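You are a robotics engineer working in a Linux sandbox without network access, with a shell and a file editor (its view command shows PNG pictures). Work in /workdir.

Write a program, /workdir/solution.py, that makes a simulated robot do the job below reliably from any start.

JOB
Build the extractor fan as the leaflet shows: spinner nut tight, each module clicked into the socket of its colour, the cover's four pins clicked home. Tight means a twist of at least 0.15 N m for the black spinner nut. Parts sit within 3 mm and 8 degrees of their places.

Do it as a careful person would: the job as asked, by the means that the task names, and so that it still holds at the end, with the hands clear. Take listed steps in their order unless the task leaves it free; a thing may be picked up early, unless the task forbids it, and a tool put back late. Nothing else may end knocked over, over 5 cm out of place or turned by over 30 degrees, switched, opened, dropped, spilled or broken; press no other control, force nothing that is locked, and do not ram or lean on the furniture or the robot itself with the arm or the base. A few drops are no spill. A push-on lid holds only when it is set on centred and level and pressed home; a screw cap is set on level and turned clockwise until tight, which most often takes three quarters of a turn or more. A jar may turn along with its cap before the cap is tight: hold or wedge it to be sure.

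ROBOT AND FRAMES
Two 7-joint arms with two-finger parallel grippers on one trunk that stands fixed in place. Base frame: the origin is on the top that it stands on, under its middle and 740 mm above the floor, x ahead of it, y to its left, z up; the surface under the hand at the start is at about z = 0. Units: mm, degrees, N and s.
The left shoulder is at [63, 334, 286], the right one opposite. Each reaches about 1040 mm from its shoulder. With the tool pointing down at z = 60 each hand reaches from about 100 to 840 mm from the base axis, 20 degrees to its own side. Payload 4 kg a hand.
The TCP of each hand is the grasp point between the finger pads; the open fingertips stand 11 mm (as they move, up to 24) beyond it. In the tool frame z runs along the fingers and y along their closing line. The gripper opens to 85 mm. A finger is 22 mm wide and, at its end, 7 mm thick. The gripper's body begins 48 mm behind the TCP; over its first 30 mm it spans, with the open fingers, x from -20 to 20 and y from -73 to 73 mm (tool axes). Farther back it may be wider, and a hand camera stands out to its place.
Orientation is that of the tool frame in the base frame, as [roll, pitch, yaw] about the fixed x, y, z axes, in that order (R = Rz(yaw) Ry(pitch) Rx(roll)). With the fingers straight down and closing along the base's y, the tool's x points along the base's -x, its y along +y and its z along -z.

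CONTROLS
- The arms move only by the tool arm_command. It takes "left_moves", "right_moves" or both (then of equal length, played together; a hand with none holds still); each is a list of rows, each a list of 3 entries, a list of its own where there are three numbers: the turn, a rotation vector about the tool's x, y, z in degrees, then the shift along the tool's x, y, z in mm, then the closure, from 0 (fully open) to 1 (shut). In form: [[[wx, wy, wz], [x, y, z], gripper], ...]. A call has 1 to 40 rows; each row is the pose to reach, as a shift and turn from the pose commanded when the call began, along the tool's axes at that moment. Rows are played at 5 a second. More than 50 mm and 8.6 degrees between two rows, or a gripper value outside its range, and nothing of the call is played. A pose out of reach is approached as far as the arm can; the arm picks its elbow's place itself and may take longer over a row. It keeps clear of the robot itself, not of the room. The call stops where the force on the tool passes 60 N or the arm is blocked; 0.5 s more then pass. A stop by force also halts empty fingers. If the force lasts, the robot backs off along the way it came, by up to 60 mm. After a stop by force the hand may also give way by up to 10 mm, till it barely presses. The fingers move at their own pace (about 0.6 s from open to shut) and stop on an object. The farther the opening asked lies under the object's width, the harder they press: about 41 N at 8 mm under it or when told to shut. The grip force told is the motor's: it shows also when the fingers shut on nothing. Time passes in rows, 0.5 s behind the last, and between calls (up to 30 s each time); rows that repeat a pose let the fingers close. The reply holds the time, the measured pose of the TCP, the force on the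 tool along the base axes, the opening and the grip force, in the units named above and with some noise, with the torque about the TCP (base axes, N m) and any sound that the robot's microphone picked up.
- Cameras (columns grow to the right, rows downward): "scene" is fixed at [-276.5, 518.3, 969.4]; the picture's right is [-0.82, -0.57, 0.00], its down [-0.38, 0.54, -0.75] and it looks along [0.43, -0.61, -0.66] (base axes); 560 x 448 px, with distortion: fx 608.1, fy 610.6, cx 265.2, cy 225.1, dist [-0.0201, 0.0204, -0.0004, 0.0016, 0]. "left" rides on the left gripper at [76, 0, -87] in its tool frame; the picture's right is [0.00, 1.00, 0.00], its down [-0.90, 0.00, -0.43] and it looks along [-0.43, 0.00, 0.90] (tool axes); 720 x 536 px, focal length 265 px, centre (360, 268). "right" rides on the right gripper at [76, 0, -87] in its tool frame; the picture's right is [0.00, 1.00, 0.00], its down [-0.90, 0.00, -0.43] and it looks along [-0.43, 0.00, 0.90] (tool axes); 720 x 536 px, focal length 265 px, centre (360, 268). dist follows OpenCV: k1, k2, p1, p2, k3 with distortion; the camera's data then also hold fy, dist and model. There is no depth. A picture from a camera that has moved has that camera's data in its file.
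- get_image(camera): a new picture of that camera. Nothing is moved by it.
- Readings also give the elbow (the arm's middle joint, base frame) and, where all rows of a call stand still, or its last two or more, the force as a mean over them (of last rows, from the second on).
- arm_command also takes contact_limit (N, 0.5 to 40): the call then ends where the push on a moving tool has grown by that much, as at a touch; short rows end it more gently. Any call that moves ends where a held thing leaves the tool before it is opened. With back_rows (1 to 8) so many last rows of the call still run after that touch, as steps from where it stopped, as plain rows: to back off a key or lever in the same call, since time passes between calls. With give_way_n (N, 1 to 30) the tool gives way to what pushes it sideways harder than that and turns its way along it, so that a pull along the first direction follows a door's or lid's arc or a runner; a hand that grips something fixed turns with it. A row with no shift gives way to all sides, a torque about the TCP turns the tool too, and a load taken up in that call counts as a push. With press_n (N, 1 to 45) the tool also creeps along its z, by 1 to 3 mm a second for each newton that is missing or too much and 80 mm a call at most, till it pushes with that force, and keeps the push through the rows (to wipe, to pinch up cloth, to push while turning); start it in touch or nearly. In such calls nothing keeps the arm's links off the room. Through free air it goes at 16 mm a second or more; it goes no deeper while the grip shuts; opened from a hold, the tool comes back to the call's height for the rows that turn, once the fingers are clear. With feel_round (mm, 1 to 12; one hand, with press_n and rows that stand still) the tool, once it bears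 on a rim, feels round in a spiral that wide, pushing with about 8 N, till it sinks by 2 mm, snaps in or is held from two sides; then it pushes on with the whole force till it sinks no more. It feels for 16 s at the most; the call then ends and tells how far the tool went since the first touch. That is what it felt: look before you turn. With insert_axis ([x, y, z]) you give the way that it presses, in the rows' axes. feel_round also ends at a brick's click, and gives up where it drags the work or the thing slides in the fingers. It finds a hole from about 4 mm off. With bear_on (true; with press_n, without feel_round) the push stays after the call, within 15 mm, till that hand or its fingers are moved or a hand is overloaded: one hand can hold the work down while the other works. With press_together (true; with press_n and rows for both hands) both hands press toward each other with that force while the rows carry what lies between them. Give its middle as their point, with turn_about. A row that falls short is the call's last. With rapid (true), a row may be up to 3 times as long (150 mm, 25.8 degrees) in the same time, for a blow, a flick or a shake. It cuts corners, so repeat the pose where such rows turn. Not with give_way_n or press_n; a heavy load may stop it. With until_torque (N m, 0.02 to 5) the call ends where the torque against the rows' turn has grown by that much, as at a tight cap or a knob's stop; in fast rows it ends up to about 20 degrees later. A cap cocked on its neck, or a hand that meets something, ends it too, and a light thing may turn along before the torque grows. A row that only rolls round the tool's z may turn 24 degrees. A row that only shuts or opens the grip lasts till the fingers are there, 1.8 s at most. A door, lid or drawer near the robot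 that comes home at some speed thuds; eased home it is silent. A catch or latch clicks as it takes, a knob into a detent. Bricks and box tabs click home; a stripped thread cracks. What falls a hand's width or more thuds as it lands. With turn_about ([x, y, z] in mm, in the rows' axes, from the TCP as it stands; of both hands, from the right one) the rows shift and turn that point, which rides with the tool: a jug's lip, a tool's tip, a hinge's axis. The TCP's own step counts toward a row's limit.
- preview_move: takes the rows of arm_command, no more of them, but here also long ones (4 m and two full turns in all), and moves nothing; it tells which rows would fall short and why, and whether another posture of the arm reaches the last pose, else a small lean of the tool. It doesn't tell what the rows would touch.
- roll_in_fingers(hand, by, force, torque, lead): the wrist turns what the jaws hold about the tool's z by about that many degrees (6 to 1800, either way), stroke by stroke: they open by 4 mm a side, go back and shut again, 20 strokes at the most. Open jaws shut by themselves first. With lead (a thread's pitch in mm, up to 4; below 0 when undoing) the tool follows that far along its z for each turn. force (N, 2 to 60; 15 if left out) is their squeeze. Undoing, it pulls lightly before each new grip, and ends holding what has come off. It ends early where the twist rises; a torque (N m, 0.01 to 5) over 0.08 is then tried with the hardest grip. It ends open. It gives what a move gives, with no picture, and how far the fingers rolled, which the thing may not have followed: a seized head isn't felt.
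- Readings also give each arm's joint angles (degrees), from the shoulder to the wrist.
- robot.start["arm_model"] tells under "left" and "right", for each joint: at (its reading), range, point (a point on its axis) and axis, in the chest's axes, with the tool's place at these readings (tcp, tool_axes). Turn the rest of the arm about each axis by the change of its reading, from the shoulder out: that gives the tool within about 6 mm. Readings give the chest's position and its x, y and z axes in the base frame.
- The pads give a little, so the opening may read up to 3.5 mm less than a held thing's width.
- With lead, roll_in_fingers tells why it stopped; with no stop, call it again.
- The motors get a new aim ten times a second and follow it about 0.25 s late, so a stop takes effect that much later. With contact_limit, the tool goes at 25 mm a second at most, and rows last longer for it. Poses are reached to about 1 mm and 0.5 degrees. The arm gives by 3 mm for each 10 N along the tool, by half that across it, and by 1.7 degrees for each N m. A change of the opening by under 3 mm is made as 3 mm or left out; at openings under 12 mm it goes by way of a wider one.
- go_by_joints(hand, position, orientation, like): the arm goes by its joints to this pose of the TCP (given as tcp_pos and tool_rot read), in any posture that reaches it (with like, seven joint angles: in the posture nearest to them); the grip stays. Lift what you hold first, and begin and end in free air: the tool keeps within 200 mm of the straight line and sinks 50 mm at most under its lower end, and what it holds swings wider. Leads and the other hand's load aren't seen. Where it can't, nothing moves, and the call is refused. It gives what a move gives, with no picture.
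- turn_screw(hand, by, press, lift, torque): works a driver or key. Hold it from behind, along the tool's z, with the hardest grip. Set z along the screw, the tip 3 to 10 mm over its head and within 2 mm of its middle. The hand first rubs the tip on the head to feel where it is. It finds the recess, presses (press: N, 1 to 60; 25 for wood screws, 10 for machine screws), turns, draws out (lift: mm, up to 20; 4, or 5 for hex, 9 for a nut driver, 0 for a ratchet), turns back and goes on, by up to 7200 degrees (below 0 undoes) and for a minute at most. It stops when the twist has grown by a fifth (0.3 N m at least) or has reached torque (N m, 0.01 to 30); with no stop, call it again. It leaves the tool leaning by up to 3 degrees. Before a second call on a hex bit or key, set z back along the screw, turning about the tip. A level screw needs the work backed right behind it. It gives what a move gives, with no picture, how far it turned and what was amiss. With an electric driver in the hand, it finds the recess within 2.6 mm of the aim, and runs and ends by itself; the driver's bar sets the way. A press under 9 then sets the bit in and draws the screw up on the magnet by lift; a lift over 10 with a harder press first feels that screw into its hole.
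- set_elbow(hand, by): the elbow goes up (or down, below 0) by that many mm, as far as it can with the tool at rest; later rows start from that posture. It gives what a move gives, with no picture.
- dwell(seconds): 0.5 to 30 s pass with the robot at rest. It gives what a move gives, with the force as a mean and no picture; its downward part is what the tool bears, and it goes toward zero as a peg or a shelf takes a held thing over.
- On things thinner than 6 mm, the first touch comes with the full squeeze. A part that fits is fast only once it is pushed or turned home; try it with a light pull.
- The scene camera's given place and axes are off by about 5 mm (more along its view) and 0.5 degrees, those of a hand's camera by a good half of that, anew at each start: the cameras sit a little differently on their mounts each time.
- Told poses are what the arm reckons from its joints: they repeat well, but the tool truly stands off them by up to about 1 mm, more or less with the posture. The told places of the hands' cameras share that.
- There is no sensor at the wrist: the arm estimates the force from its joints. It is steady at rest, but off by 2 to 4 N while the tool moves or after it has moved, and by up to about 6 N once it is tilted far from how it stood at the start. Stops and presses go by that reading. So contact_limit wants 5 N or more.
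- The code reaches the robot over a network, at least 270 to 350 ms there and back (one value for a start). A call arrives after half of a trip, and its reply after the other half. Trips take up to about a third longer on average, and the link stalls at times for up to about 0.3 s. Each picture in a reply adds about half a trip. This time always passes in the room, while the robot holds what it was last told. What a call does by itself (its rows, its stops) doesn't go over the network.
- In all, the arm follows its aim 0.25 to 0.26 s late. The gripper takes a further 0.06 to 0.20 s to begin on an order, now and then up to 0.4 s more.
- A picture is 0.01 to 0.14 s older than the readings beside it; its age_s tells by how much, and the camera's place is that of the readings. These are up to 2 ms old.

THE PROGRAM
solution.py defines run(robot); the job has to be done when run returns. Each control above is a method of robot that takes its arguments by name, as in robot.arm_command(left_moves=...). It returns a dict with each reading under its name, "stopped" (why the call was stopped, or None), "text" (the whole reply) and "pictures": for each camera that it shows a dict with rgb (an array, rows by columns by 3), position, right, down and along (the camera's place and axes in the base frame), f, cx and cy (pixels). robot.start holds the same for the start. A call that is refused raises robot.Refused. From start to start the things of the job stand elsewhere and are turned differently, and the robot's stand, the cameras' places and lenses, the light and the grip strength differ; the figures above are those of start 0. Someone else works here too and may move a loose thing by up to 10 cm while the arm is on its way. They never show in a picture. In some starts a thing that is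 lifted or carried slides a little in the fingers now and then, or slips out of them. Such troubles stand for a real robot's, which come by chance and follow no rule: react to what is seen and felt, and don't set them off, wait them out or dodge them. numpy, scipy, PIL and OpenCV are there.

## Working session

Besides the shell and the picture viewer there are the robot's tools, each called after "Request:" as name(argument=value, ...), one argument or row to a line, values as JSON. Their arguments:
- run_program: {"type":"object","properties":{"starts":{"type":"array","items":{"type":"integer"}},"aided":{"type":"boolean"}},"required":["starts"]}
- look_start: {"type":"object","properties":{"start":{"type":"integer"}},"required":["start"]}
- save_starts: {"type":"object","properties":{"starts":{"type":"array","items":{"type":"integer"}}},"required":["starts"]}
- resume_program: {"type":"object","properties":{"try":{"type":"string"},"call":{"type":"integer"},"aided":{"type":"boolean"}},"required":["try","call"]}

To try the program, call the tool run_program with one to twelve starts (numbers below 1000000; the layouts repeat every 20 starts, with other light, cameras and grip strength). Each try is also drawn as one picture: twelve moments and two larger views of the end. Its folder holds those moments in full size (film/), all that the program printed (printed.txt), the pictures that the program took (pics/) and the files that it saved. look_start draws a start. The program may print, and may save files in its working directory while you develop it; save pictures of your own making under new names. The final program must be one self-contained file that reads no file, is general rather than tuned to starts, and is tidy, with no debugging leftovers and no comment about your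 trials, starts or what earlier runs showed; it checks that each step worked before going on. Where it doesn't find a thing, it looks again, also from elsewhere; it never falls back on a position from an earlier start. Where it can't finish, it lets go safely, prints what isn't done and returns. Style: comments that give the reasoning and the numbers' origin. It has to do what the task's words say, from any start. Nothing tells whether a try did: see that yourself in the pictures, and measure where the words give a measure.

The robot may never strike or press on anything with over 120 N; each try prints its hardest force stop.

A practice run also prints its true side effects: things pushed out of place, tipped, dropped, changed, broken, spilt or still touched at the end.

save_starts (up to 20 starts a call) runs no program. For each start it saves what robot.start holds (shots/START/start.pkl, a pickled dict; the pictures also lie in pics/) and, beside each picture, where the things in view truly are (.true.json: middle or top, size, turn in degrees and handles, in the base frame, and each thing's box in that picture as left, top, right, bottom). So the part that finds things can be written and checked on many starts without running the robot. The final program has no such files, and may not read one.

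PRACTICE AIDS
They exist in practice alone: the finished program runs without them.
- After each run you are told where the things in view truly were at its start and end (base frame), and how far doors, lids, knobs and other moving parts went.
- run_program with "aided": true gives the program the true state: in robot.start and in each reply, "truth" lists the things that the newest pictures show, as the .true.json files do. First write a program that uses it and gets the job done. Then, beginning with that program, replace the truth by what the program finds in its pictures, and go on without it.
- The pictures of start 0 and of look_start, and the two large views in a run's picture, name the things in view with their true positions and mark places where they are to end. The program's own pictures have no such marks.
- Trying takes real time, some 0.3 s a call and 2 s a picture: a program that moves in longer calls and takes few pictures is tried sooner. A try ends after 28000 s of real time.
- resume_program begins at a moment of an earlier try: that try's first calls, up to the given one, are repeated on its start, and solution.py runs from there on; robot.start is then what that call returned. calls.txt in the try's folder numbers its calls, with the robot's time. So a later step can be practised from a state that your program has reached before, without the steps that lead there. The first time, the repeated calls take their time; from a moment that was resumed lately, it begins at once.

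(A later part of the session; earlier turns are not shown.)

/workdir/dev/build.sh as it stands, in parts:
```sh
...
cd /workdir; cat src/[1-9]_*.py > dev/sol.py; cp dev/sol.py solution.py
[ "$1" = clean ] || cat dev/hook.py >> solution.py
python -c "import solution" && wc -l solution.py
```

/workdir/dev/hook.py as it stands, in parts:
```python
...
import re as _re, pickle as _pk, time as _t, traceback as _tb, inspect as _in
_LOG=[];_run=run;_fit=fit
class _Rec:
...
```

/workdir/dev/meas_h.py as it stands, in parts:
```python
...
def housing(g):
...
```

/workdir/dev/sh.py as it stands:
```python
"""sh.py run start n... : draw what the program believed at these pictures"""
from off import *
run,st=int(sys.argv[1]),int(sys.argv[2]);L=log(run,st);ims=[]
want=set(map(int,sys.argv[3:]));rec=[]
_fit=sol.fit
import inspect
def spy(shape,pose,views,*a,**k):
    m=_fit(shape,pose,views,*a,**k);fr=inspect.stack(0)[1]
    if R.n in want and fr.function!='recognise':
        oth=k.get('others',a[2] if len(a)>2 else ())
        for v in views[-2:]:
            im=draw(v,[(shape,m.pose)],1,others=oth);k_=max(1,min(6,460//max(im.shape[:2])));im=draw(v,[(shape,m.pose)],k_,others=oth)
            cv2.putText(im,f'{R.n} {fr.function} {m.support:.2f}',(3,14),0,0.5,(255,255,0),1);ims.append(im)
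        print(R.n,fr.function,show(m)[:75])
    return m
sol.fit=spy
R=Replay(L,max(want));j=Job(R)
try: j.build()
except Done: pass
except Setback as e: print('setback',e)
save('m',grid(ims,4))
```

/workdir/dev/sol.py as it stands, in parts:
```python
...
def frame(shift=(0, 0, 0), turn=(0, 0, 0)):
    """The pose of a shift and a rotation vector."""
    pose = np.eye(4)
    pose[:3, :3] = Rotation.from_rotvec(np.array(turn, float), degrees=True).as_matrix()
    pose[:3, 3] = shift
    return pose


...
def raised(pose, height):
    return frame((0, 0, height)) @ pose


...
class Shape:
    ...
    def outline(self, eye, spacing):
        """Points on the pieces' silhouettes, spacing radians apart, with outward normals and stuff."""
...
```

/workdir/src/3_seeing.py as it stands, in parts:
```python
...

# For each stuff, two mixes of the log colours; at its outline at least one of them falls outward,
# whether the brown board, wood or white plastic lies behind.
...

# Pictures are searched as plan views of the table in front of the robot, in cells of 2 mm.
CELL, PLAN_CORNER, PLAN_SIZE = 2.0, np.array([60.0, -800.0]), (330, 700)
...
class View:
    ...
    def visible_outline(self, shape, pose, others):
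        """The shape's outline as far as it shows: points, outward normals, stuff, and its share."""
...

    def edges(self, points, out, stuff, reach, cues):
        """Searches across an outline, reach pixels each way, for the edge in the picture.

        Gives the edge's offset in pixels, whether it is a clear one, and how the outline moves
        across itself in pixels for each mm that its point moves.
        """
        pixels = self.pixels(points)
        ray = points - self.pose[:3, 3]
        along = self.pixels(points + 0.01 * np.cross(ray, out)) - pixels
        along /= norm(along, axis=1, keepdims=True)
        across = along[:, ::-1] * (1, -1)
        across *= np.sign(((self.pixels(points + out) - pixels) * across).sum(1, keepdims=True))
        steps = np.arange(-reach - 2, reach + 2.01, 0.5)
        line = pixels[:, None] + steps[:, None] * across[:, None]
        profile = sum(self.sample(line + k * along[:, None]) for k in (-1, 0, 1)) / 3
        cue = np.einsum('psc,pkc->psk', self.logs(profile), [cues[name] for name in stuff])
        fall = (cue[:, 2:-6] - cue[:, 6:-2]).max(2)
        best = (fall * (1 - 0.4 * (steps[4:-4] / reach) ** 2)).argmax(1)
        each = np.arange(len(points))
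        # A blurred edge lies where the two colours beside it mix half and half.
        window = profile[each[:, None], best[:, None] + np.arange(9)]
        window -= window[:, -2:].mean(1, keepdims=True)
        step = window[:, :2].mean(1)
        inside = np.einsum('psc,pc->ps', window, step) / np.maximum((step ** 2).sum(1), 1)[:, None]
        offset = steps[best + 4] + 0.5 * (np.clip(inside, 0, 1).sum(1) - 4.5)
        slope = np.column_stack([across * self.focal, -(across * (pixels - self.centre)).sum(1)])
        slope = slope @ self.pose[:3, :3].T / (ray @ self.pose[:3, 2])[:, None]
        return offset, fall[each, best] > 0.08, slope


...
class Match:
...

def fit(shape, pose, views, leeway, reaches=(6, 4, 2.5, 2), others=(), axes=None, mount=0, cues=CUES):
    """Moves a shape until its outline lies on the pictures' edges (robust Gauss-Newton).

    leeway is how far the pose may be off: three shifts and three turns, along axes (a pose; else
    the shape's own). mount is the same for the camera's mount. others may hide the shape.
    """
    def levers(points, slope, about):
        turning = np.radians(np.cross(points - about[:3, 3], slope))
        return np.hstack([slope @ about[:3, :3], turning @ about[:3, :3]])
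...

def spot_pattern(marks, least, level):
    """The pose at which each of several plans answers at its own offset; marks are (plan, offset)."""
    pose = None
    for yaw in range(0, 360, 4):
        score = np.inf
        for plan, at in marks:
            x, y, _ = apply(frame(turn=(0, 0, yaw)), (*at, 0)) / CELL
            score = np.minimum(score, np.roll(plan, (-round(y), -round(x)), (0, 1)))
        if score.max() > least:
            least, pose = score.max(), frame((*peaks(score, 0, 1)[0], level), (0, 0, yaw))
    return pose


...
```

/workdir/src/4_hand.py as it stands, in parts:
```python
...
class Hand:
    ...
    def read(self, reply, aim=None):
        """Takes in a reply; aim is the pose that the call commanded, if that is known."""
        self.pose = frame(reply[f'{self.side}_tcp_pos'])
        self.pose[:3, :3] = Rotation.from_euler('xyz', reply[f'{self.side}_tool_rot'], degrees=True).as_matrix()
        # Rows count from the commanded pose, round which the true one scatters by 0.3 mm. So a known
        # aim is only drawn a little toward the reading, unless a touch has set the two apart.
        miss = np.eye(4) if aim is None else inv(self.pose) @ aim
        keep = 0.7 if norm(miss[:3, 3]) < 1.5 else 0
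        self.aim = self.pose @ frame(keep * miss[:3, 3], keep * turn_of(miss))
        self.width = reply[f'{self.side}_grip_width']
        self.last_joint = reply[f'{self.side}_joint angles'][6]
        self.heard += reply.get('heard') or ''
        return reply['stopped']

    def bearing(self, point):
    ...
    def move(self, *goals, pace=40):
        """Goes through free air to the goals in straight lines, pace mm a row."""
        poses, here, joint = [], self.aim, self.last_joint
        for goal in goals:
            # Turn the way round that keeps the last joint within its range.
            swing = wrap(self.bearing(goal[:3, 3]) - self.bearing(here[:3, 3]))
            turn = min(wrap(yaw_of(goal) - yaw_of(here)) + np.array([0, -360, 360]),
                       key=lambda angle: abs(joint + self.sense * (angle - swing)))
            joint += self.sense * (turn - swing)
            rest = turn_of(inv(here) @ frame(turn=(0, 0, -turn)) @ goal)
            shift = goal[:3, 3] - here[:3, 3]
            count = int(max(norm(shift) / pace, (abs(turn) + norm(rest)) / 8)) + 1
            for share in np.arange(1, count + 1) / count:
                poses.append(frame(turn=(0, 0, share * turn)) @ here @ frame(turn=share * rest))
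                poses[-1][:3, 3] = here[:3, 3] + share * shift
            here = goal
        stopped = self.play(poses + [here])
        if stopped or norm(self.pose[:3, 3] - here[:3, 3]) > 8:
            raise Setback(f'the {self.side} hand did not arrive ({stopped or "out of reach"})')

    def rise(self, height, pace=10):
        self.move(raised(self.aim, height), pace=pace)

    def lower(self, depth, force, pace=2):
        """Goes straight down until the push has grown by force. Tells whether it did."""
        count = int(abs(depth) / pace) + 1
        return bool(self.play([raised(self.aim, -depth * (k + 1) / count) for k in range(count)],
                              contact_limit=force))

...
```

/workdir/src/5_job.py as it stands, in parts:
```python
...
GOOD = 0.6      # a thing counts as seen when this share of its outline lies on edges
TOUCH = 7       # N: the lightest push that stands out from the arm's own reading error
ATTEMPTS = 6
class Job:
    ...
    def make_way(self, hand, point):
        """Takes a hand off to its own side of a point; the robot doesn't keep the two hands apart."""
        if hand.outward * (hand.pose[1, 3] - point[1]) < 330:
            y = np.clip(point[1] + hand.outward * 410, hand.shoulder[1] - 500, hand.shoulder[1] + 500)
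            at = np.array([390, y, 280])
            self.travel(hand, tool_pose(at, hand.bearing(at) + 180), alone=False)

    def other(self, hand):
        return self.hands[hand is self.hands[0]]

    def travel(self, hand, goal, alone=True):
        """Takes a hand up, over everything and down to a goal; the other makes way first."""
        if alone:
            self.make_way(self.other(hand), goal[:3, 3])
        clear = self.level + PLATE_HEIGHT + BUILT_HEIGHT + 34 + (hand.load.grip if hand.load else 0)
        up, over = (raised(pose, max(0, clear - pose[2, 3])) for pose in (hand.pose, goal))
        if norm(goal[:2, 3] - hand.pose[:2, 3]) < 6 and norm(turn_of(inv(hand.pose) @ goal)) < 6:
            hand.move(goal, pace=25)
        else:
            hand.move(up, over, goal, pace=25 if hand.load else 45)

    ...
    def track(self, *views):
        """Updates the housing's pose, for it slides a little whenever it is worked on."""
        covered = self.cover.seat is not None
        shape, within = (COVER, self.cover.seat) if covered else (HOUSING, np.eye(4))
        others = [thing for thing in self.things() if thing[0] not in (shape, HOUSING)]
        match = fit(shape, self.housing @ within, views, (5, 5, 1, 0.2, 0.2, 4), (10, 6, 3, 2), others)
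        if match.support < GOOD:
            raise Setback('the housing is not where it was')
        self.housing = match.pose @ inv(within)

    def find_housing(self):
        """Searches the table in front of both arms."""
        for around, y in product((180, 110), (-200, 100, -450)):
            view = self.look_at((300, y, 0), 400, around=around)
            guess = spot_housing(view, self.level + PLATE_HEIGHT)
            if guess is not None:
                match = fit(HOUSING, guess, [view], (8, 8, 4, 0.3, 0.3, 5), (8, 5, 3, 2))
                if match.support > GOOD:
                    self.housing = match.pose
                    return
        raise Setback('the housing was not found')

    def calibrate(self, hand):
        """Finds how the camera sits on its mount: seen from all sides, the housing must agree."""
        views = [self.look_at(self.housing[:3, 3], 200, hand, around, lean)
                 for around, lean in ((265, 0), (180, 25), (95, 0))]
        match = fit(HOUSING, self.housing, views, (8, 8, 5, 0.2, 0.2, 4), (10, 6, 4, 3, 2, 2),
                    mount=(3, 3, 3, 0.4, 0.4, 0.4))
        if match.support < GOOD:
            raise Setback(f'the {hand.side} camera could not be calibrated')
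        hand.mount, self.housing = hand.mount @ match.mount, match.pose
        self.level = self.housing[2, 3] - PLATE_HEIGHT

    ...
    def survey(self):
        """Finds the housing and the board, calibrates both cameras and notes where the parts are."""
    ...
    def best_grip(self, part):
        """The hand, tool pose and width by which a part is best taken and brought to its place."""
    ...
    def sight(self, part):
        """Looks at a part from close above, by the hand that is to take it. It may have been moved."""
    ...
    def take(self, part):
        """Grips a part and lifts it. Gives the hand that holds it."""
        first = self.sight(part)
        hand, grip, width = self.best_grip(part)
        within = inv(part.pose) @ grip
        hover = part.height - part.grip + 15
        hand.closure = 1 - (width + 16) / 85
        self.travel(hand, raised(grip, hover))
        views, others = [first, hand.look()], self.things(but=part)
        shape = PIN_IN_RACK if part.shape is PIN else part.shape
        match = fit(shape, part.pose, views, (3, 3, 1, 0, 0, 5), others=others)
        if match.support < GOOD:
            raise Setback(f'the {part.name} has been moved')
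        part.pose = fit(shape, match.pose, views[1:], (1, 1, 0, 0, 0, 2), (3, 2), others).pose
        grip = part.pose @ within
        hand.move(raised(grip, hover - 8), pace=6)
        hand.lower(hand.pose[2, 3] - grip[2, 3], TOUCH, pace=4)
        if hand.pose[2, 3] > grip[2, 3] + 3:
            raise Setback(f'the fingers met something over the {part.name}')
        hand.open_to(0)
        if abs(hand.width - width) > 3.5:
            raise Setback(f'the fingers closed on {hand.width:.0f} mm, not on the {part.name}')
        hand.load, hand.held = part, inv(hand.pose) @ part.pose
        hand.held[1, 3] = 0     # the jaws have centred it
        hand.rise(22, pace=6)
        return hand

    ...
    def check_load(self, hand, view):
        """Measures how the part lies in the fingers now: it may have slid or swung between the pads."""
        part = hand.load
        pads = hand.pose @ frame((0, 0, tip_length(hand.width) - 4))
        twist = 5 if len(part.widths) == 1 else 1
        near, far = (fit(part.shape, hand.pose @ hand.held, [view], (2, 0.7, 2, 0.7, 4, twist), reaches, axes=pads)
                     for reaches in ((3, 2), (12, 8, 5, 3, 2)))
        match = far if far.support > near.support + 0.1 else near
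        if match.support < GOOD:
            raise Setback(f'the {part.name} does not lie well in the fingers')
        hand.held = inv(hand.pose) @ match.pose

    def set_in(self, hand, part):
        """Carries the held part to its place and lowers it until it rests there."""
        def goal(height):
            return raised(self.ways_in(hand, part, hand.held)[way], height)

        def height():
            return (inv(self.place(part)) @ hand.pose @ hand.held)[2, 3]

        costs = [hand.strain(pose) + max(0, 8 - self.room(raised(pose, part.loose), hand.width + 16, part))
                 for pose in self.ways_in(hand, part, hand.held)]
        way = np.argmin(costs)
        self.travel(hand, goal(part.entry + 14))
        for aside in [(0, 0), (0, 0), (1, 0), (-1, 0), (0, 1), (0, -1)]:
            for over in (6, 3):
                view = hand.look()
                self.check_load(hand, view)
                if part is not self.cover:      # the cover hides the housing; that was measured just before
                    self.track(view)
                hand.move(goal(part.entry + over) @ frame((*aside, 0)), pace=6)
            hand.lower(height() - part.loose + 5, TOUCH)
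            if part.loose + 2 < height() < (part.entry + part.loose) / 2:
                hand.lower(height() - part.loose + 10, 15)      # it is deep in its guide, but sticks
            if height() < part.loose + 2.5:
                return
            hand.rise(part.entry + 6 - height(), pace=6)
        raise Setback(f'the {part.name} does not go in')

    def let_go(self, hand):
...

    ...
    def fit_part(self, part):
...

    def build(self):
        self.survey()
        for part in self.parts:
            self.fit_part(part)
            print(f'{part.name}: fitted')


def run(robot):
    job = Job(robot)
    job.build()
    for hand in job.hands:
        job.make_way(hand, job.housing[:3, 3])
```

Request:
resume_program(
  try="018_start22",
  call=19,
)

```text
start 22: the program ran to its end; ended at 88 s after 14 calls; force stops 0; side effects: none; picture: runs/019_start22/film.png
truly, at the start (base frame, mm): fan motor middle [415.0, -10.0, 42.0], turned -90.0 degrees; fan impeller middle [227.0, 60.0, 21.0], turned -90.0 degrees; louvred fan cover middle [331.0, -420.0, 38.0], turned -90.0 degrees; black spinner nut middle [415.0, -90.0, 17.0], turned -90.0 degrees; blue timer module middle [195.0, -28.0, 22.0], turned -90.0 degrees; green humidity module middle [195.0, -84.0, 22.0], turned -90.0 degrees; orange terminal module middle [245.0, -28.0, 22.0], turned -90.0 degrees; red fuse module middle [245.0, -84.0, 22.0], turned -90.0 degrees; grey push pin middle [201.0, -355.0, 25.0], turned -90.0 degrees; grey push pin middle [201.0, -400.0, 25.0], turned -90.0 degrees; grey push pin middle [201.0, -445.0, 25.0], turned -90.0 degrees; grey push pin middle [201.0, -490.0, 25.0], turned -90.0 degrees; extractor fan leaflet middle [574.0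, -193.0, 133.0], turned -89.0 degrees; yellow t-shirt middle [492.0, -659.0, 39.0], its own corners (two of the hem, then the upper outer ends) [[489.0, -740.0, 6.0], [470.0, -664.0, 5.0], [590.0, -640.0, 5.0], [421.0, -721.0, 7.0]], the middle of its top edge [543.0, -565.0, 6.0], 17% lying open; shallow washing basket middle [502.0, -667.0, 43.0], turned -89.0 degrees; folded green t-shirt middle [456.0, 265.0, 40.0], turned -89.0 degrees
truly, at the end (base frame, mm): fan motor middle [415.0, -10.0, 42.0], turned -90.0 degrees; fan impeller middle [227.0, 60.0, 21.0], turned -90.0 degrees; louvred fan cover middle [331.0, -420.0, 38.0], turned -90.0 degrees; black spinner nut middle [415.0, -90.0, 17.0], turned -90.0 degrees; blue timer module middle [195.0, -28.0, 22.0], turned -90.0 degrees; green humidity module middle [195.0, -84.0, 22.0], turned -90.0 degrees; orange terminal module middle [245.0, -28.0, 22.0], turned -90.0 degrees; red fuse module middle [245.0, -84.0, 22.0], turned -90.0 degrees; grey push pin middle [201.0, -355.0, 25.0], turned -90.0 degrees; grey push pin middle [201.0, -400.0, 25.0], turned -90.0 degrees; grey push pin middle [201.0, -445.0, 25.0], turned -90.0 degrees; grey push pin middle [201.0, -490.0, 25.0], turned -90.0 degrees; folded green t-shirt middle [456.0, 265.0, 40.0], turned -89.0 degrees; fan housing middle [265.0, -210.0, 49.0], turned -90.0 degrees; folded blue t-shirt middle [454.0, 257.0, 19.0], turned -91.0 degrees; linen board middle [455.0, 258.0, 5.0], turned -90.0 degrees
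1.0, 0.0], [0.0, 0.0, 1.0]]
elbow 51.9 [238.1, -390.7, 262.7] [179.9, -0.1, -19.0] [11, -16, 22, 128, 7, 68, -11] [-51.0, -358.0, 691.1] None chest axes: [[1.0, 0.0, 0.0], [0.0, 1.0, 0.0], [0.0, 0.0, 1.0]]
go 54.5 [390.3, -620.0, 278.3] [-180.0, 0.0, -19.0] [-12, 22, 43, 89, -16, 74, 38] [219.1, -370.2, 672.9] None chest axes: [[1.0, 0.0, 0.0], [0.0, 1.0, 0.0], [0.0, 0.0, 1.0]]
elbow 56.0 [391.0, -620.0, 279.2] [179.9, -0.1, -19.0] [-18, 21, 34, 89, -12, 74, 34] [204.0, -383.1, 678.0] None chest axes: [[1.0, 0.0, 0.0], [0.0, 1.0, 0.0], [0.0, 0.0, 1.0]]
go 59.2 [237.3, -173.8, 201.3] [179.8, -0.2, -19.0] [29, -1, -12, 130, 0, 52, -60] [55.1, -339.0, 707.2] None chest axes: [[1.0, 0.0, 0.0], [0.0, 1.0, 0.0], [0.0, 0.0, 1.0]]
go 61.5 [239.1, -391.4, 260.7] [-179.9, 0.1, -18.9] [11, -16, 22, 128, 6, 67, -10] [-48.0, -356.9, 691.9] None chest axes: [[1.0, -0.0001, 0.0], [0.0001, 1.0, 0.0], [0.0, 0.0, 1.0]]
go 64.5 [390.7, -619.7, 280.7] [180.0, 0.1, -18.9] [-11, 23, 44, 89, -16, 75, 38] [221.9, -367.8, 673.1] None chest axes: [[1.0, 0.0, 0.0], [0.0, 1.0, 0.0], [0.0, 0.0, 1.0]]
elbow 66.0 [390.7, -619.3, 281.4] [179.9, 0.0, -18.9] [-18, 21, 33, 89, -12, 74, 34] [201.9, -383.0, 677.9] None chest axes: [[1.0, 0.0, 0.0], [0.0, 1.0, 0.0], [0.0, 0.0, 1.0]]
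go 69.9 [240.8, -174.9, 200.4] [-180.0, 0.1, -19.0] [29, -1, -11, 129, 0, 51, -59] [58.1, -338.0, 707.0] None chest axes: [[1.0, 0.0, 0.0], [0.0, 1.0, 0.0], [0.0, 0.0, 1.0]]
go 71.8 [237.5, -391.0, 261.8] [-179.6, 0.2, -18.9] [13, -16, 24, 128, 7, 68, -11] [-52.1, -362.0, 689.9] None chest axes: [[1.0, -0.0001, 0.0], [0.0001, 1.0, 0.0], [0.0, 0.0, 1.0]]
go 74.8 [389.9, -618.4, 281.6] [-180.0, 0.1, -18.9] [-10, 22, 45, 89, -16, 75, 38] [220.1, -367.0, 672.9] None chest axes: [[1.0, 0.0, 0.0], [0.0, 1.0, 0.0], [0.0, 0.0, 1.0]]
joints 79.3 [389.7, -617.6, 282.0] [179.9, 0.1, -18.9] [-51, 20, -14, 88, 5, 73, 18] [144.0, -443.9, 681.8] None chest axes: [[1.0, 0.0, 0.0], [0.0, 1.0, 0.0], [0.0, 0.0, 1.0]]
go 82.7 [239.6, -174.9, 200.1] [179.9, 0.0, -18.8] [-14, 1, -54, 128, 1, 51, -59] [56.9, -337.1, 707.1] None chest axes: [[1.0, 0.0, 0.0], [0.0, 1.0, 0.0], [0.0, 0.0, 1.0]]
go 85.6 [238.4, -390.2, 261.5] [179.9, 0.1, -18.9] [-22, -14, -2, 127, -1, 67, 1] [-35.0, -297.0, 694.0] None chest axes: [[1.0, 0.0, 0.0], [0.0, 1.0, 0.0], [0.0, 0.0, 1.0]]
joints 88.1 [238.1, -390.2, 261.1] [179.9, 0.1, -18.9] [-39, -14, -15, 127, -4, 67, 7] [-24.0, -269.1, 693.9] None chest axes: [[1.0, 0.0, 0.0], [0.0, 1.0, 0.0], [0.0, 0.0, 1.0]]
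```

```bash
cd /workdir; python - <<'EOF'
p='src/3_seeing.py';s=open(p).read()
a=s.index("# For each stuff, two mixes");b=s.index("# Pictures are searched")
s=s[:a]+'''# For each stuff, mixes of the log colours; at its outline at least one of them falls outward,
# whether the brown board, wood, white plastic or the impeller lies behind.
CUES = {'red': [(1, -1, 0)], 'orange': [(1, 0, -1)], 'green': [(-0.5, 1, -0.5)], 'blue': [(-1, 0, 1)],
        'teal': [(-1, 1, 0)], 'white': [(0.4, 0.4, 0.5)], 'steel': [(-1, 0, 1)],
        'black': [(-1.5, 0, 0.5), (-1, 0, 1), (0.7, -1, 0)], 'grey': [(-1.2, -0.3, 0.6), (-1, 0, 1)],
        'hole': [(-0.7, -0.7, -0.7)], 'sheen': [(0.7, 0.7, 0.7)]}

'''+s[b:]
s=s.replace("def edges(self, points, out, stuff, reach, cues):","def edges(self, points, out, stuff, reach):")
s=s.replace("[cues[name] for name in stuff])","[(CUES[name] * 3)[:3] for name in stuff])")
a=s.index("def fit(");b=s.index("def spot_pattern")
s=s[:a]+'''def fit(shape, pose, views, leeway, reaches=(6, 4, 2.5, 2), others=(), axes=None, mount=0):
    """Moves a shape until its outline lies on the pictures' edges (robust Gauss-Newton).

    leeway is how far the pose may be off: three shifts and three turns, along axes (a pose; else
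    the shape's own). mount is the same for the camera's mount. others may hide the shape.
    """
    def levers(points, slope, about):
        turning = np.radians(np.cross(points - about[:3, 3], slope))
        return np.hstack([slope @ about[:3, :3], turning @ about[:3, :3]])

    # The 13th unknown is the third of a pixel by which blur and glare swell or shrink an outline.
    stiffness = np.maximum(np.r_[leeway, np.ones(6) * mount, 0.3], 1e-4) ** -2.0
    pivot = np.eye(4) if axes is None else inv(pose) @ axes
    moved, correction = np.zeros(13), np.eye(4)
    for reach in reaches:
        found, shown = [], 0
        for number, view in enumerate(views):
            points, out, stuff, share = view.visible_outline(shape, pose, others)
            if len(points) >= 10:
                offsets, clear, slope = view.edges(points, out, stuff, reach)
                ones = np.ones(len(points))
                rows = np.c_[levers(points, slope, pose @ pivot), -levers(points, slope, view.pose), ones]
                # Neighbouring points err alike, so a view counts as 80 points at the most.
                found.append((rows, offsets, clear * min(1, 80 / len(points)), stuff, number * ones))
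                shown = max(shown, share)
        if not found:
            return Match(pose, 0, 0, correction)
        rows, offsets, trust, stuff, source = map(np.concatenate, zip(*found))
        step = np.zeros(13)
        for scale in np.geomspace(reach / 2, 0.4, 8):
            weighted = rows.T * (trust / (1 + ((offsets - rows @ step) / scale) ** 2))
            step = np.linalg.solve(weighted @ rows + np.diag(stiffness), weighted @ offsets - stiffness * moved)
        moved[:12] += step[:12]
        pose = pose @ pivot @ frame(step[:3], step[3:6]) @ inv(pivot)
        shift = frame(step[6:9], step[9:12])
        correction = correction @ shift
        for view in views:
            view.pose = view.pose @ shift
    agrees = (trust > 0) & (abs(offsets - rows @ step) < 1)
    counts = agrees | (stuff != 'sheen')    # a sheen depends on the light and may be missing
    support = min(agrees[source == k].sum() / max(counts[source == k].sum(), 1) for k in set(source))
    return Match(pose, support, shown, correction)


'''+s[b:]
open(p,'w').write(s)

p='src/4_hand.py';s=open(p).read()
s=s.replace("        self.last_joint = reply[f'{self.side}_joint angles'][6]\n","        self.joints = reply[f'{self.side}_joint angles']\n")
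s=s.replace("self.aim, self.last_joint","self.aim, self.joints[6]")
s=s.replace('''    def rise(''','''    def raise_elbow(self):
        """Left alone, the elbow drifts sideways from move to move until the shoulder meets its stops."""
        if abs(self.joints[2]) > 25:
            self.read(self.robot.set_elbow(hand=self.side, by=200), self.aim)

    def rise(''')
open(p,'w').write(s)

p='src/5_job.py';s=open(p).read()
s=s.replace("            hand.move(up, over, goal, pace","            hand.raise_elbow()\n            hand.move(up, over, goal, pace")
s=s.replace("(5, 5, 1, 0.2, 0.2, 4)","(5, 5, 1, 0, 0, 4)").replace("(8, 8, 4, 0.3, 0.3, 5)","(8, 8, 4, 0, 0, 5)").replace("(8, 8, 5, 0.2, 0.2, 4)","(8, 8, 5, 0, 0, 4)").replace("mount=(3, 3, 3, 0.4, 0.4, 0.4)","mount=(3, 3, 5, 0.4, 0.4, 0.4)")
a=s.index("        near, far = (fit(");b=s.index("    def set_in")
s=s[:a]+'''        guess = hand.pose @ hand.held
        steady = fit(part.shape, guess, [view], (0.7, 0.5, 0.4, 0, 0, twist), (3, 2), axes=pads)
        slid = fit(part.shape, guess, [view], (3, 0.5, 3, 0.5, 5, twist), (14, 9, 6, 4, 2.5, 2), axes=pads)
        match = slid if slid.support > steady.support + 0.12 else steady
        if match.support > GOOD:    # else, as with the black nut in shade, touch has to tell
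            hand.held = inv(hand.pose) @ match.pose

'''+s[b:]
s=s.replace('''        first = self.sight(part)
        hand, grip, width = self.best_grip(part)
''','''        first = self.sight(part)
        hand, grip, width = self.best_grip(part)
        self.make_way(self.other(hand), self.housing[:3, 3])
''')
a=s.index("    def build(self):")
s=s[:a]+'''    def put_back(self, hand):
        """Sets a held part down where it was taken from."""
        part = hand.load
        self.travel(hand, raised(part.pose @ inv(hand.held), 25))
        hand.lower(30, TOUCH)
        self.let_go(hand)

    def recover(self):
        """Frees both hands after a setback."""
        for hand in self.hands:
            if hand.load:
                hand.rise(45)
                self.put_back(hand)

    def build(self):
        self.survey()
        for part in self.parts:
            for attempt in range(ATTEMPTS):
                try:
                    self.fit_part(part)
                    break
                except Setback as setback:
                    print(f'{part.name}: {setback}')
                    self.recover()
                    if 'slipped' not in str(setback) and 'moved' not in str(setback):
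                        return
                    part.pose = raised(part.pose, self.level - part.pose[2, 3])
            print(f'{part.name}: fitted')


def run(robot):
    job = Job(robot)
    job.build()
    for hand in job.hands:
        job.make_way(hand, job.housing[:3, 3])
'''
open(p,'w').write(s)
p='dev/off.py';s=open(p).read();s=s.replace(",CUES)",")");open(p,'w').write(s)
p='dev/hook.py';s=open(p).read()
s=s.replace("            return rep\n","""            else:
                for t in rep.get('truth') or []:
                    if _CUR and _CUR[-1] in t['name'] and t.get('centre') and t['centre'][2]>(26 if _CUR[-1]=='pin' else 0): print('      true',t['name'][:12],t['centre'],t.get('turn'),{a:b for a,b in t.items() if a not in('name','centre','turn','size','box')} or '')
            return rep
""")
s=s.replace("_LOG=[];","_LOG=[];_CUR=[];")
s=s.replace("def run(robot):","""_fp=Job.fit_part
def _fit_part(self,part):
    _CUR.append(part.name.split()[0]);return _fp(self,part)
Job.fit_part=_fit_part
def run(robot):""")
open(p,'w').write(s)
EOF
dev/build.sh; head -c 600 shots/0/pics/000_left.true.json; cd dev; python sh.py 18 22 31 33 70 72 | tail -20
```

```text
1116 solution.py
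{"time_s": 0.0, "things": [{"name": "fan motor", "centre": [415.0, -10.0, 42.0], "size": [36.0, 36.0, 66.0], "yaw": -90.0, "tilt": 0, "foot_top_z": [9.0, 75.0], "box": [379, 74, 413, 114]}, {"name": "fan impeller", "centre": [227.0, 60.0, 21.0], "size": [87.0, 82.0, 23.0], "yaw": -90.0, "tilt": 0, "foot_top_z": [9.0, 32.0]}, {"name": "louvred fan cover", "centre": [331.0, -420.0, 38.0], "size": [167.0, 167.0, 57.0], "yaw": -90.0, "tilt": 0, "foot_top_z": [9.0, 66.0], "box": [0, 0, 124, 96]}, {"name": "black spinner nut", "centre": [415.0, -90.0, 17.0], "size": [26.0, 26.0, 16.0], "yaw": -90.0,DIVERGED at 5 arm_command set_elbowTraceback (most recent call last):
  File "/workdir/dev/sh.py", line 21, in <module>
    save('m',grid(ims,4))
             ~~~~^^^^^^^
  File "/workdir/dev/common.py", line 11, in grid
    h=max(i.shape[0] for i in ims);w=max(i.shape[1] for i in ims)
ValueError: max() iterable argument is empty
```

```bash
cd /workdir && ls && ls dev src runs && cat dev/build.sh && cat dev/hook.py && cat src/1_geometry.py src/2_kit.py
```

```text
dev
pics
runs
shots
solution.py
src
start0
v
dev:
a0.txt
a1.txt
base.py
build.sh
common.py
eng.py
hook.py
kin.py
meas_c.py
meas_h.py
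meas_i.py
meas_p.py
mountL0.pkl
mountR0.pkl
off.py
pr.sh
sh.py
sol.py
t1.py
t2.py
t3.py
t4.py
t5.py
t6.py
t7.py
t8.py
t9.py

runs:
002_start0
003_start0
004_start0
005_start0
006_start0
007_start0
008_start0
009_start0
010_start0
011_start0
012_start0
013_start21
014_start22
014_start23
017_start22
017_start23
018_start22
018_start23
019_start22

src:
1_geometry.py
2_kit.py
3_seeing.py
4_hand.py
5_job.py
#!/bin/bash
cd /workdir; cat src/[1-9]_*.py > dev/sol.py; cp dev/sol.py solution.py
[ "$1" = clean ] || cat dev/hook.py >> solution.py
python -c "import solution" && wc -l solution.py


# ======== development only
import re as _re, pickle as _pk, time as _t, traceback as _tb, inspect as _in
_LOG=[];_CUR=[];_run=run;_fit=fit
class _Rec:
    def __init__(s,r): s.r=r;s.start=r.start;s.Refused=r.Refused;s.n=0;_LOG.append(('start',{},r.start))
    def __getattr__(s,k):
        def f(**kw):
            rep=getattr(s.r,k)(**kw);_LOG.append((k,kw,rep));s.n+=1
            if k!='get_image':
                a=kw.get('hand') or ('left' if 'left_moves' in kw else 'right')
                who=[x.function for x in _in.stack(0)[1:6] if x.function not in('play',)]
                extra=' '.join(l for l in rep['text'].split('\n') if not l.startswith(('left_','right_','chest','time_s','left joints','right joints')))
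                extra=_re.sub(r'(left|right) joints allow a turn.*?\]','',extra).strip()
                extra=extra.replace('the force on the tool changed by as much as was asked','touch').replace("; the commanded pose now lies on the row's line, as far along as the tool got",'')
                print(f"#{s.n} {rep['time_s']} {a[0]} {'<'.join(who[:3])} {rep[a+'_tcp_pos']} y{wrap(rep[a+'_tool_rot'][2]+180):.0f} w{rep[a+'_grip_width']} F{rep[a+'_wrist_force']} q{[round(x) for x in rep[a+'_joint angles']]} {kw.get('contact_limit','')} {extra[:200]}")
            else:
                for t in rep.get('truth') or []:
                    if _CUR and _CUR[-1] in t['name'] and t.get('centre') and t['centre'][2]>(26 if _CUR[-1]=='pin' else 0): print('      true',t['name'][:12],t['centre'],t.get('turn'),{a:b for a,b in t.items() if a not in('name','centre','turn','size','box')} or '')
            return rep
        return f
def _name(sh):
    return next((k for k,v in globals().items() if v is sh),sh.stuff[0])
def fit(shape,pose,views,*a,**k):
    m=_fit(shape,pose,views,*a,**k);who=_in.stack(0)[1].function
    if who!='recognise':
        print(f"   fit {who} {_name(shape)} n{len(_LOG)-1} sup {m.support:.2f} shown {m.shown:.2f} at {m.pose[:3,3].round(1)} yaw {yaw_of(m.pose):.1f} tilt {tilt_of(m.pose):.1f} moved {(m.pose[:3,3]-pose[:3,3]).round(1)}",
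              *([m.mount[:3,3].round(1),turn_of(m.mount).round(2)] if k.get('mount') else []))
    return m
_rec=Job.recognise
def _recognise(self,view,part,*a,**k):
    r=_rec(self,view,part,*a,**k)
    if r is not None: print(f"   recognised {part.name} n{len(_LOG)-1} at {r[:3,3].round(1)} yaw {yaw_of(r):.1f} tilt {tilt_of(r):.0f}")
    return r
Job.recognise=_recognise
_fp=Job.fit_part
def _fit_part(self,part):
    _CUR.append(part.name.split()[0]);return _fp(self,part)
Job.fit_part=_fit_part
def run(robot):
    t=_t.time();r=_Rec(robot)
    try: _run(r)
    except Exception: print(_tb.format_exc()[-900:])
    finally:
        _pk.dump([(k,kw,{**rep,'pictures':{c:{a:b for a,b in p.items() if a!='rgb'} for c,p in rep['pictures'].items()}}) for k,kw,rep in _LOG],open('x_log.pkl','wb'))
        print('real',round(_t.time()-t),'cpu',round(_t.process_time()))
"""Builds the extractor fan: motor, impeller, nut, four modules, cover, four pins.

Every part is found by its colour, measured by fitting its outline to the hand cameras' pictures,
measured again in the fingers just over its place, and set in by touch. Lengths are in mm, angles
in degrees; a pose is a 4 x 4 matrix in the base frame unless said otherwise.
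"""
from dataclasses import dataclass
from itertools import product

import cv2
import numpy as np
from numpy.linalg import inv, norm
from scipy.spatial import ConvexHull
from scipy.spatial.transform import Rotation


class Setback(Exception):
    """A step didn't work out; it may be tried again."""


# ------------------------------------------------------------------------------------- geometry

def frame(shift=(0, 0, 0), turn=(0, 0, 0)):
    """The pose of a shift and a rotation vector."""
    pose = np.eye(4)
    pose[:3, :3] = Rotation.from_rotvec(np.array(turn, float), degrees=True).as_matrix()
    pose[:3, 3] = shift
    return pose


def turn_of(pose):
    return Rotation.from_matrix(pose[:3, :3]).as_rotvec(degrees=True)


def apply(pose, points):
    return np.asarray(points, float) @ pose[:3, :3].T + pose[:3, 3]


def spun(pose, angle):
    """The pose turned about its own z."""
    return pose @ frame(turn=(0, 0, angle))


def raised(pose, height):
    return frame((0, 0, height)) @ pose


def bearing(vector):
    return np.degrees(np.arctan2(vector[1], vector[0]))


def yaw_of(pose):
    """The turn about the vertical, read off the y axis, which stays level when a tool leans."""
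    return bearing(pose[:3, 1]) - 90


def tilt_of(pose):
    return np.degrees(np.arccos(np.clip(pose[2, 2], -1, 1)))


def wrap(angle, period=360):
    return (angle + period / 2) % period - period / 2


def ramp(value, low, high):
    return np.clip((value - low) / (high - low), 0, 1)


def box(length, width, bottom, top, bevel=0.0):
    return np.array([(i * (length / 2 - a), j * (width / 2 - b), z)
                     for i, j in product((-1, 1), repeat=2)
                     for a, b, c in ((0, bevel, bevel), (bevel, 0, bevel), (bevel, bevel, 0))
                     for z in (bottom + c, top - c)])


def lathe(profile, at=(0, 0), sides=24):
    """The corners of a round body, from (radius, height) pairs."""
    return np.array([(at[0] + r * np.cos(a), at[1] + r * np.sin(a), z) for r, z in profile
                     for a in np.arange(sides) * 2 * np.pi / sides])


def disc(radius, height, at=(0, 0)):
    """A thin disc, to stand for a hole or for the sheen on a flat top."""
    return lathe([(radius, height), (radius, height + 0.05)], at)


class Shape:
    """A body made of convex pieces, each given as (stuff, corners)."""

    def __init__(self, pieces):
        self.stuff = np.array([stuff for stuff, _ in pieces])
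        self.corners = np.vstack([corners for _, corners in pieces])
        planes, edges, owner, self.first = [], [], [], []
        for piece, (_, corners) in enumerate(pieces):
            hull = ConvexHull(corners)
            self.first.append(sum(map(len, planes)))
            planes.append(np.unique(hull.equations.round(5), axis=0))
            for face, side in product(range(len(hull.simplices)), range(3)):
                other = hull.neighbors[face, side]
                normals = hull.equations[[face, other], :3]
                if face < other and norm(normals[0] - normals[1]) > 1e-4:
                    edges.append([*corners[np.delete(hull.simplices[face], side)], *normals])
                    owner.append(piece)
        self.planes, self.edges, self.owner = np.vstack(planes), np.array(edges), np.array(owner)

    def gap(self, points):
        """How near the nearest of the points comes (a lower bound; below 0 inside)."""
        beyond = points @ self.planes[:, :3].T + self.planes[:, 3]
        return np.maximum.reduceat(beyond, self.first, axis=1).min()

    def cast(self, eye, points):
        """For the rays from eye to points: the share of the way to the first hit, and its stuff."""
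        rate = (points - eye) @ self.planes[:, :3].T
        rate[abs(rate) < 1e-9] = 1e-9
        way = -(self.planes[:, :3] @ eye + self.planes[:, 3]) / rate
        enter = np.maximum.reduceat(np.where(rate < 0, way, 0), self.first, axis=1)
        leave = np.minimum.reduceat(np.where(rate > 0, way, np.inf), self.first, axis=1)
        enter[enter >= leave] = np.inf
        return enter.min(1), self.stuff[enter.argmin(1)]

    def outline(self, eye, spacing):
        """Points on the pieces' silhouettes, spacing radians apart, with outward normals and stuff."""
        a, b, one, other = self.edges.transpose(1, 0, 2)
        rim = (((eye - a) * one).sum(1) > 0) != (((eye - a) * other).sum(1) > 0)
        a, b, away, owner = a[rim], b[rim], (one + other)[rim], self.owner[rim]
        out = np.cross(b - a, a - eye)
        size = np.maximum(norm(out, axis=1), 1e-9)
        out *= (np.sign((out * away).sum(1)) / size)[:, None]
        span = size / ((a - eye) ** 2).sum(1)
        stops = np.arange(spacing / 2, span.sum() - 1e-9, spacing)
        edge = np.searchsorted(span.cumsum(), stops)
        share = (span.cumsum()[edge] - stops) / span[edge]
        return a[edge] + share[:, None] * (b - a)[edge], out[edge], self.stuff[owner[edge]]


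# -------------------------------------------------------------------------------------- the kit
# The sizes were measured on the parts from several camera views. The housing's frame lies in the
# middle of its plate's top; a part's frame lies in the middle of its foot.

SOCKETS = {'red': (-58, -56), 'green': (58, -56), 'orange': (-58, 56), 'blue': (58, 56)}
POSTS = [(66, 0), (0, 66), (-66, 0), (0, -66)]
PLATE_HEIGHT = 44       # of the plate's top over the work board, on its two blocks
SOCKET_HEIGHT = 7.4
POST_HEIGHT = 36
COVER_TOP = 42
BUILT_HEIGHT = 61       # nothing stands higher over the plate than a pin that is not yet pressed
THREAD_PITCH = 1.25


def housing_shape():
    ring = lathe([(1, 0)], sides=16)
    duct, edge = 46 * ring, 80 * ring / abs(ring).max(1, keepdims=True)
    pieces = [('plain', np.array([rim[j] + (0, 0, z) for rim in (duct, edge) for j in (k - 1, k)
                                  for z in (-3, 0)])) for k in range(16)]       # the plate
    pieces += [('plain', box(43, 43, -43, -26))]                                # the motor's seat
    pieces += [('plain', box(124, 26, -PLATE_HEIGHT, -3) + (0, y, 0)) for y in (-67, 67)]
    wall = [(23.7, 29.6, 0), (23.7, 29.6, SOCKET_HEIGHT), (20.6, 26.6, SOCKET_HEIGHT),
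            (19, 25, 6.6), (19, 25, 0)]
    signs = [(1, 1), (-1, 1), (-1, -1), (1, -1), (1, 1)]
    for (colour, (x, y)), side in product(SOCKETS.items(), range(4)):
        pieces.append((colour, np.array([(x + i * length / 2, y + j * width / 2, z)
                                         for length, width, z in wall for i, j in signs[side:side + 2]])))
    pieces += [('plain', lathe([(7.5, 0), (7.5, POST_HEIGHT)], post, 12)) for post in POSTS]
    return Shape(pieces)


def impeller_shape():
    rim = [(14, 7), (36.8, 13.7), (38.8, 13.4), (40.3, 11.7), (43.1, 0.5)]
    blade = apply(frame((0, 0, 5.9), (17.5, 0, 0)),
                  [(r, side * half, z) for r, half in rim for side in (-1, 1) for z in (-0.8, 0.8)])
    return Shape([('teal', lathe([(16, 0), (16, 23)])), ('hole', disc(4.25, 23))]
                 + [('teal', apply(frame(turn=(0, 0, 30 + 60 * k)), blade)) for k in range(6)])


HOUSING = housing_shape()
IMPELLER = impeller_shape()
MOTOR = Shape([('black', box(36, 36, 0, 20, 0.3)), ('orange', lathe([(16.3, 20), (16.3, 29)])),
               ('steel', lathe([(10.1, 29), (10.1, 33)])),
               ('steel', lathe([(4, 33), (4, 64.5), (3, 65.5)], sides=12))])
NUT = Shape([('black', lathe([(13, 0), (13, 11.5), (9, 16)])), ('sheen', disc(9, 16))])
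COVER = Shape([('white', box(167.2, 167.2, 0, COVER_TOP)), ('plain', lathe([(17, COVER_TOP), (17, 57)]))]
              + [('hole', disc(4, COVER_TOP, post)) for post in POSTS])
PIN = Shape([('grey', lathe([(9, 18), (9, 26.2), (7.3, 28)])),
             ('grey', lathe([(1.8, 0), (3, 3), (3, 18)], sides=12))])
PIN_IN_RACK = Shape([('grey', lathe([(9, 18), (9, 26.2), (7.3, 28)])), ('plain', lathe([(14, 0), (14, 18)]))])


@dataclass(eq=False)
class Part:
    name: str
    shape: Shape
    colour: str         # what it is searched by: a patch of this colour ...
    patch: tuple        # ... of this radius, at this height
    period: float       # it looks the same after this turn; 0 if round
    grip: float         # the fingertips' height over its foot when it is held
    widths: tuple       # its width there: one if round, else along its y and its x
    home: tuple         # its place in the housing's frame
    entry: float        # so far over its place it meets what guides it
    loose: float = 0    # so far over its place it stops until it is screwed or pressed home
    pose: np.ndarray = None     # where it was last seen
    clicked: bool = False
    seat: np.ndarray = None     # once it is fitted: its pose in the housing's frame

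    @property
    def height(self):
        return self.shape.corners[:, 2].max()


def kit():
    """The parts in the leaflet's order."""
    parts = [Part('motor', MOTOR, 'orange', (20, 26), 90, 36.5, (8,), (0, 0, -40), 14),
             Part('impeller', IMPELLER, 'teal', (34, 10), 60, 14, (32,), (0, 0, -7), 33),
             Part('nut', NUT, 'black', (13, 10), 0, 2.6, (26,), (0, 0, 16), 10, 7)]
    parts += [Part(f'{colour} module', Shape([(colour, box(18, 24, 0, 26, 0.6))]), colour, (14, 15),
                   180, 12, (24, 18), (*at, 0), SOCKET_HEIGHT, 6.3) for colour, at in SOCKETS.items()]
    parts += [Part('cover', COVER, 'white', (83, COVER_TOP), 180, 44.5, (34,), (0, 0, -3), 39)]
    parts += [Part(f'pin {number}', PIN, 'grey', (9, 26), 0, 19.5, (18,), (*post, 23), 16, 10)
              for number, post in enumerate(POSTS, 1)]
    return parts
```

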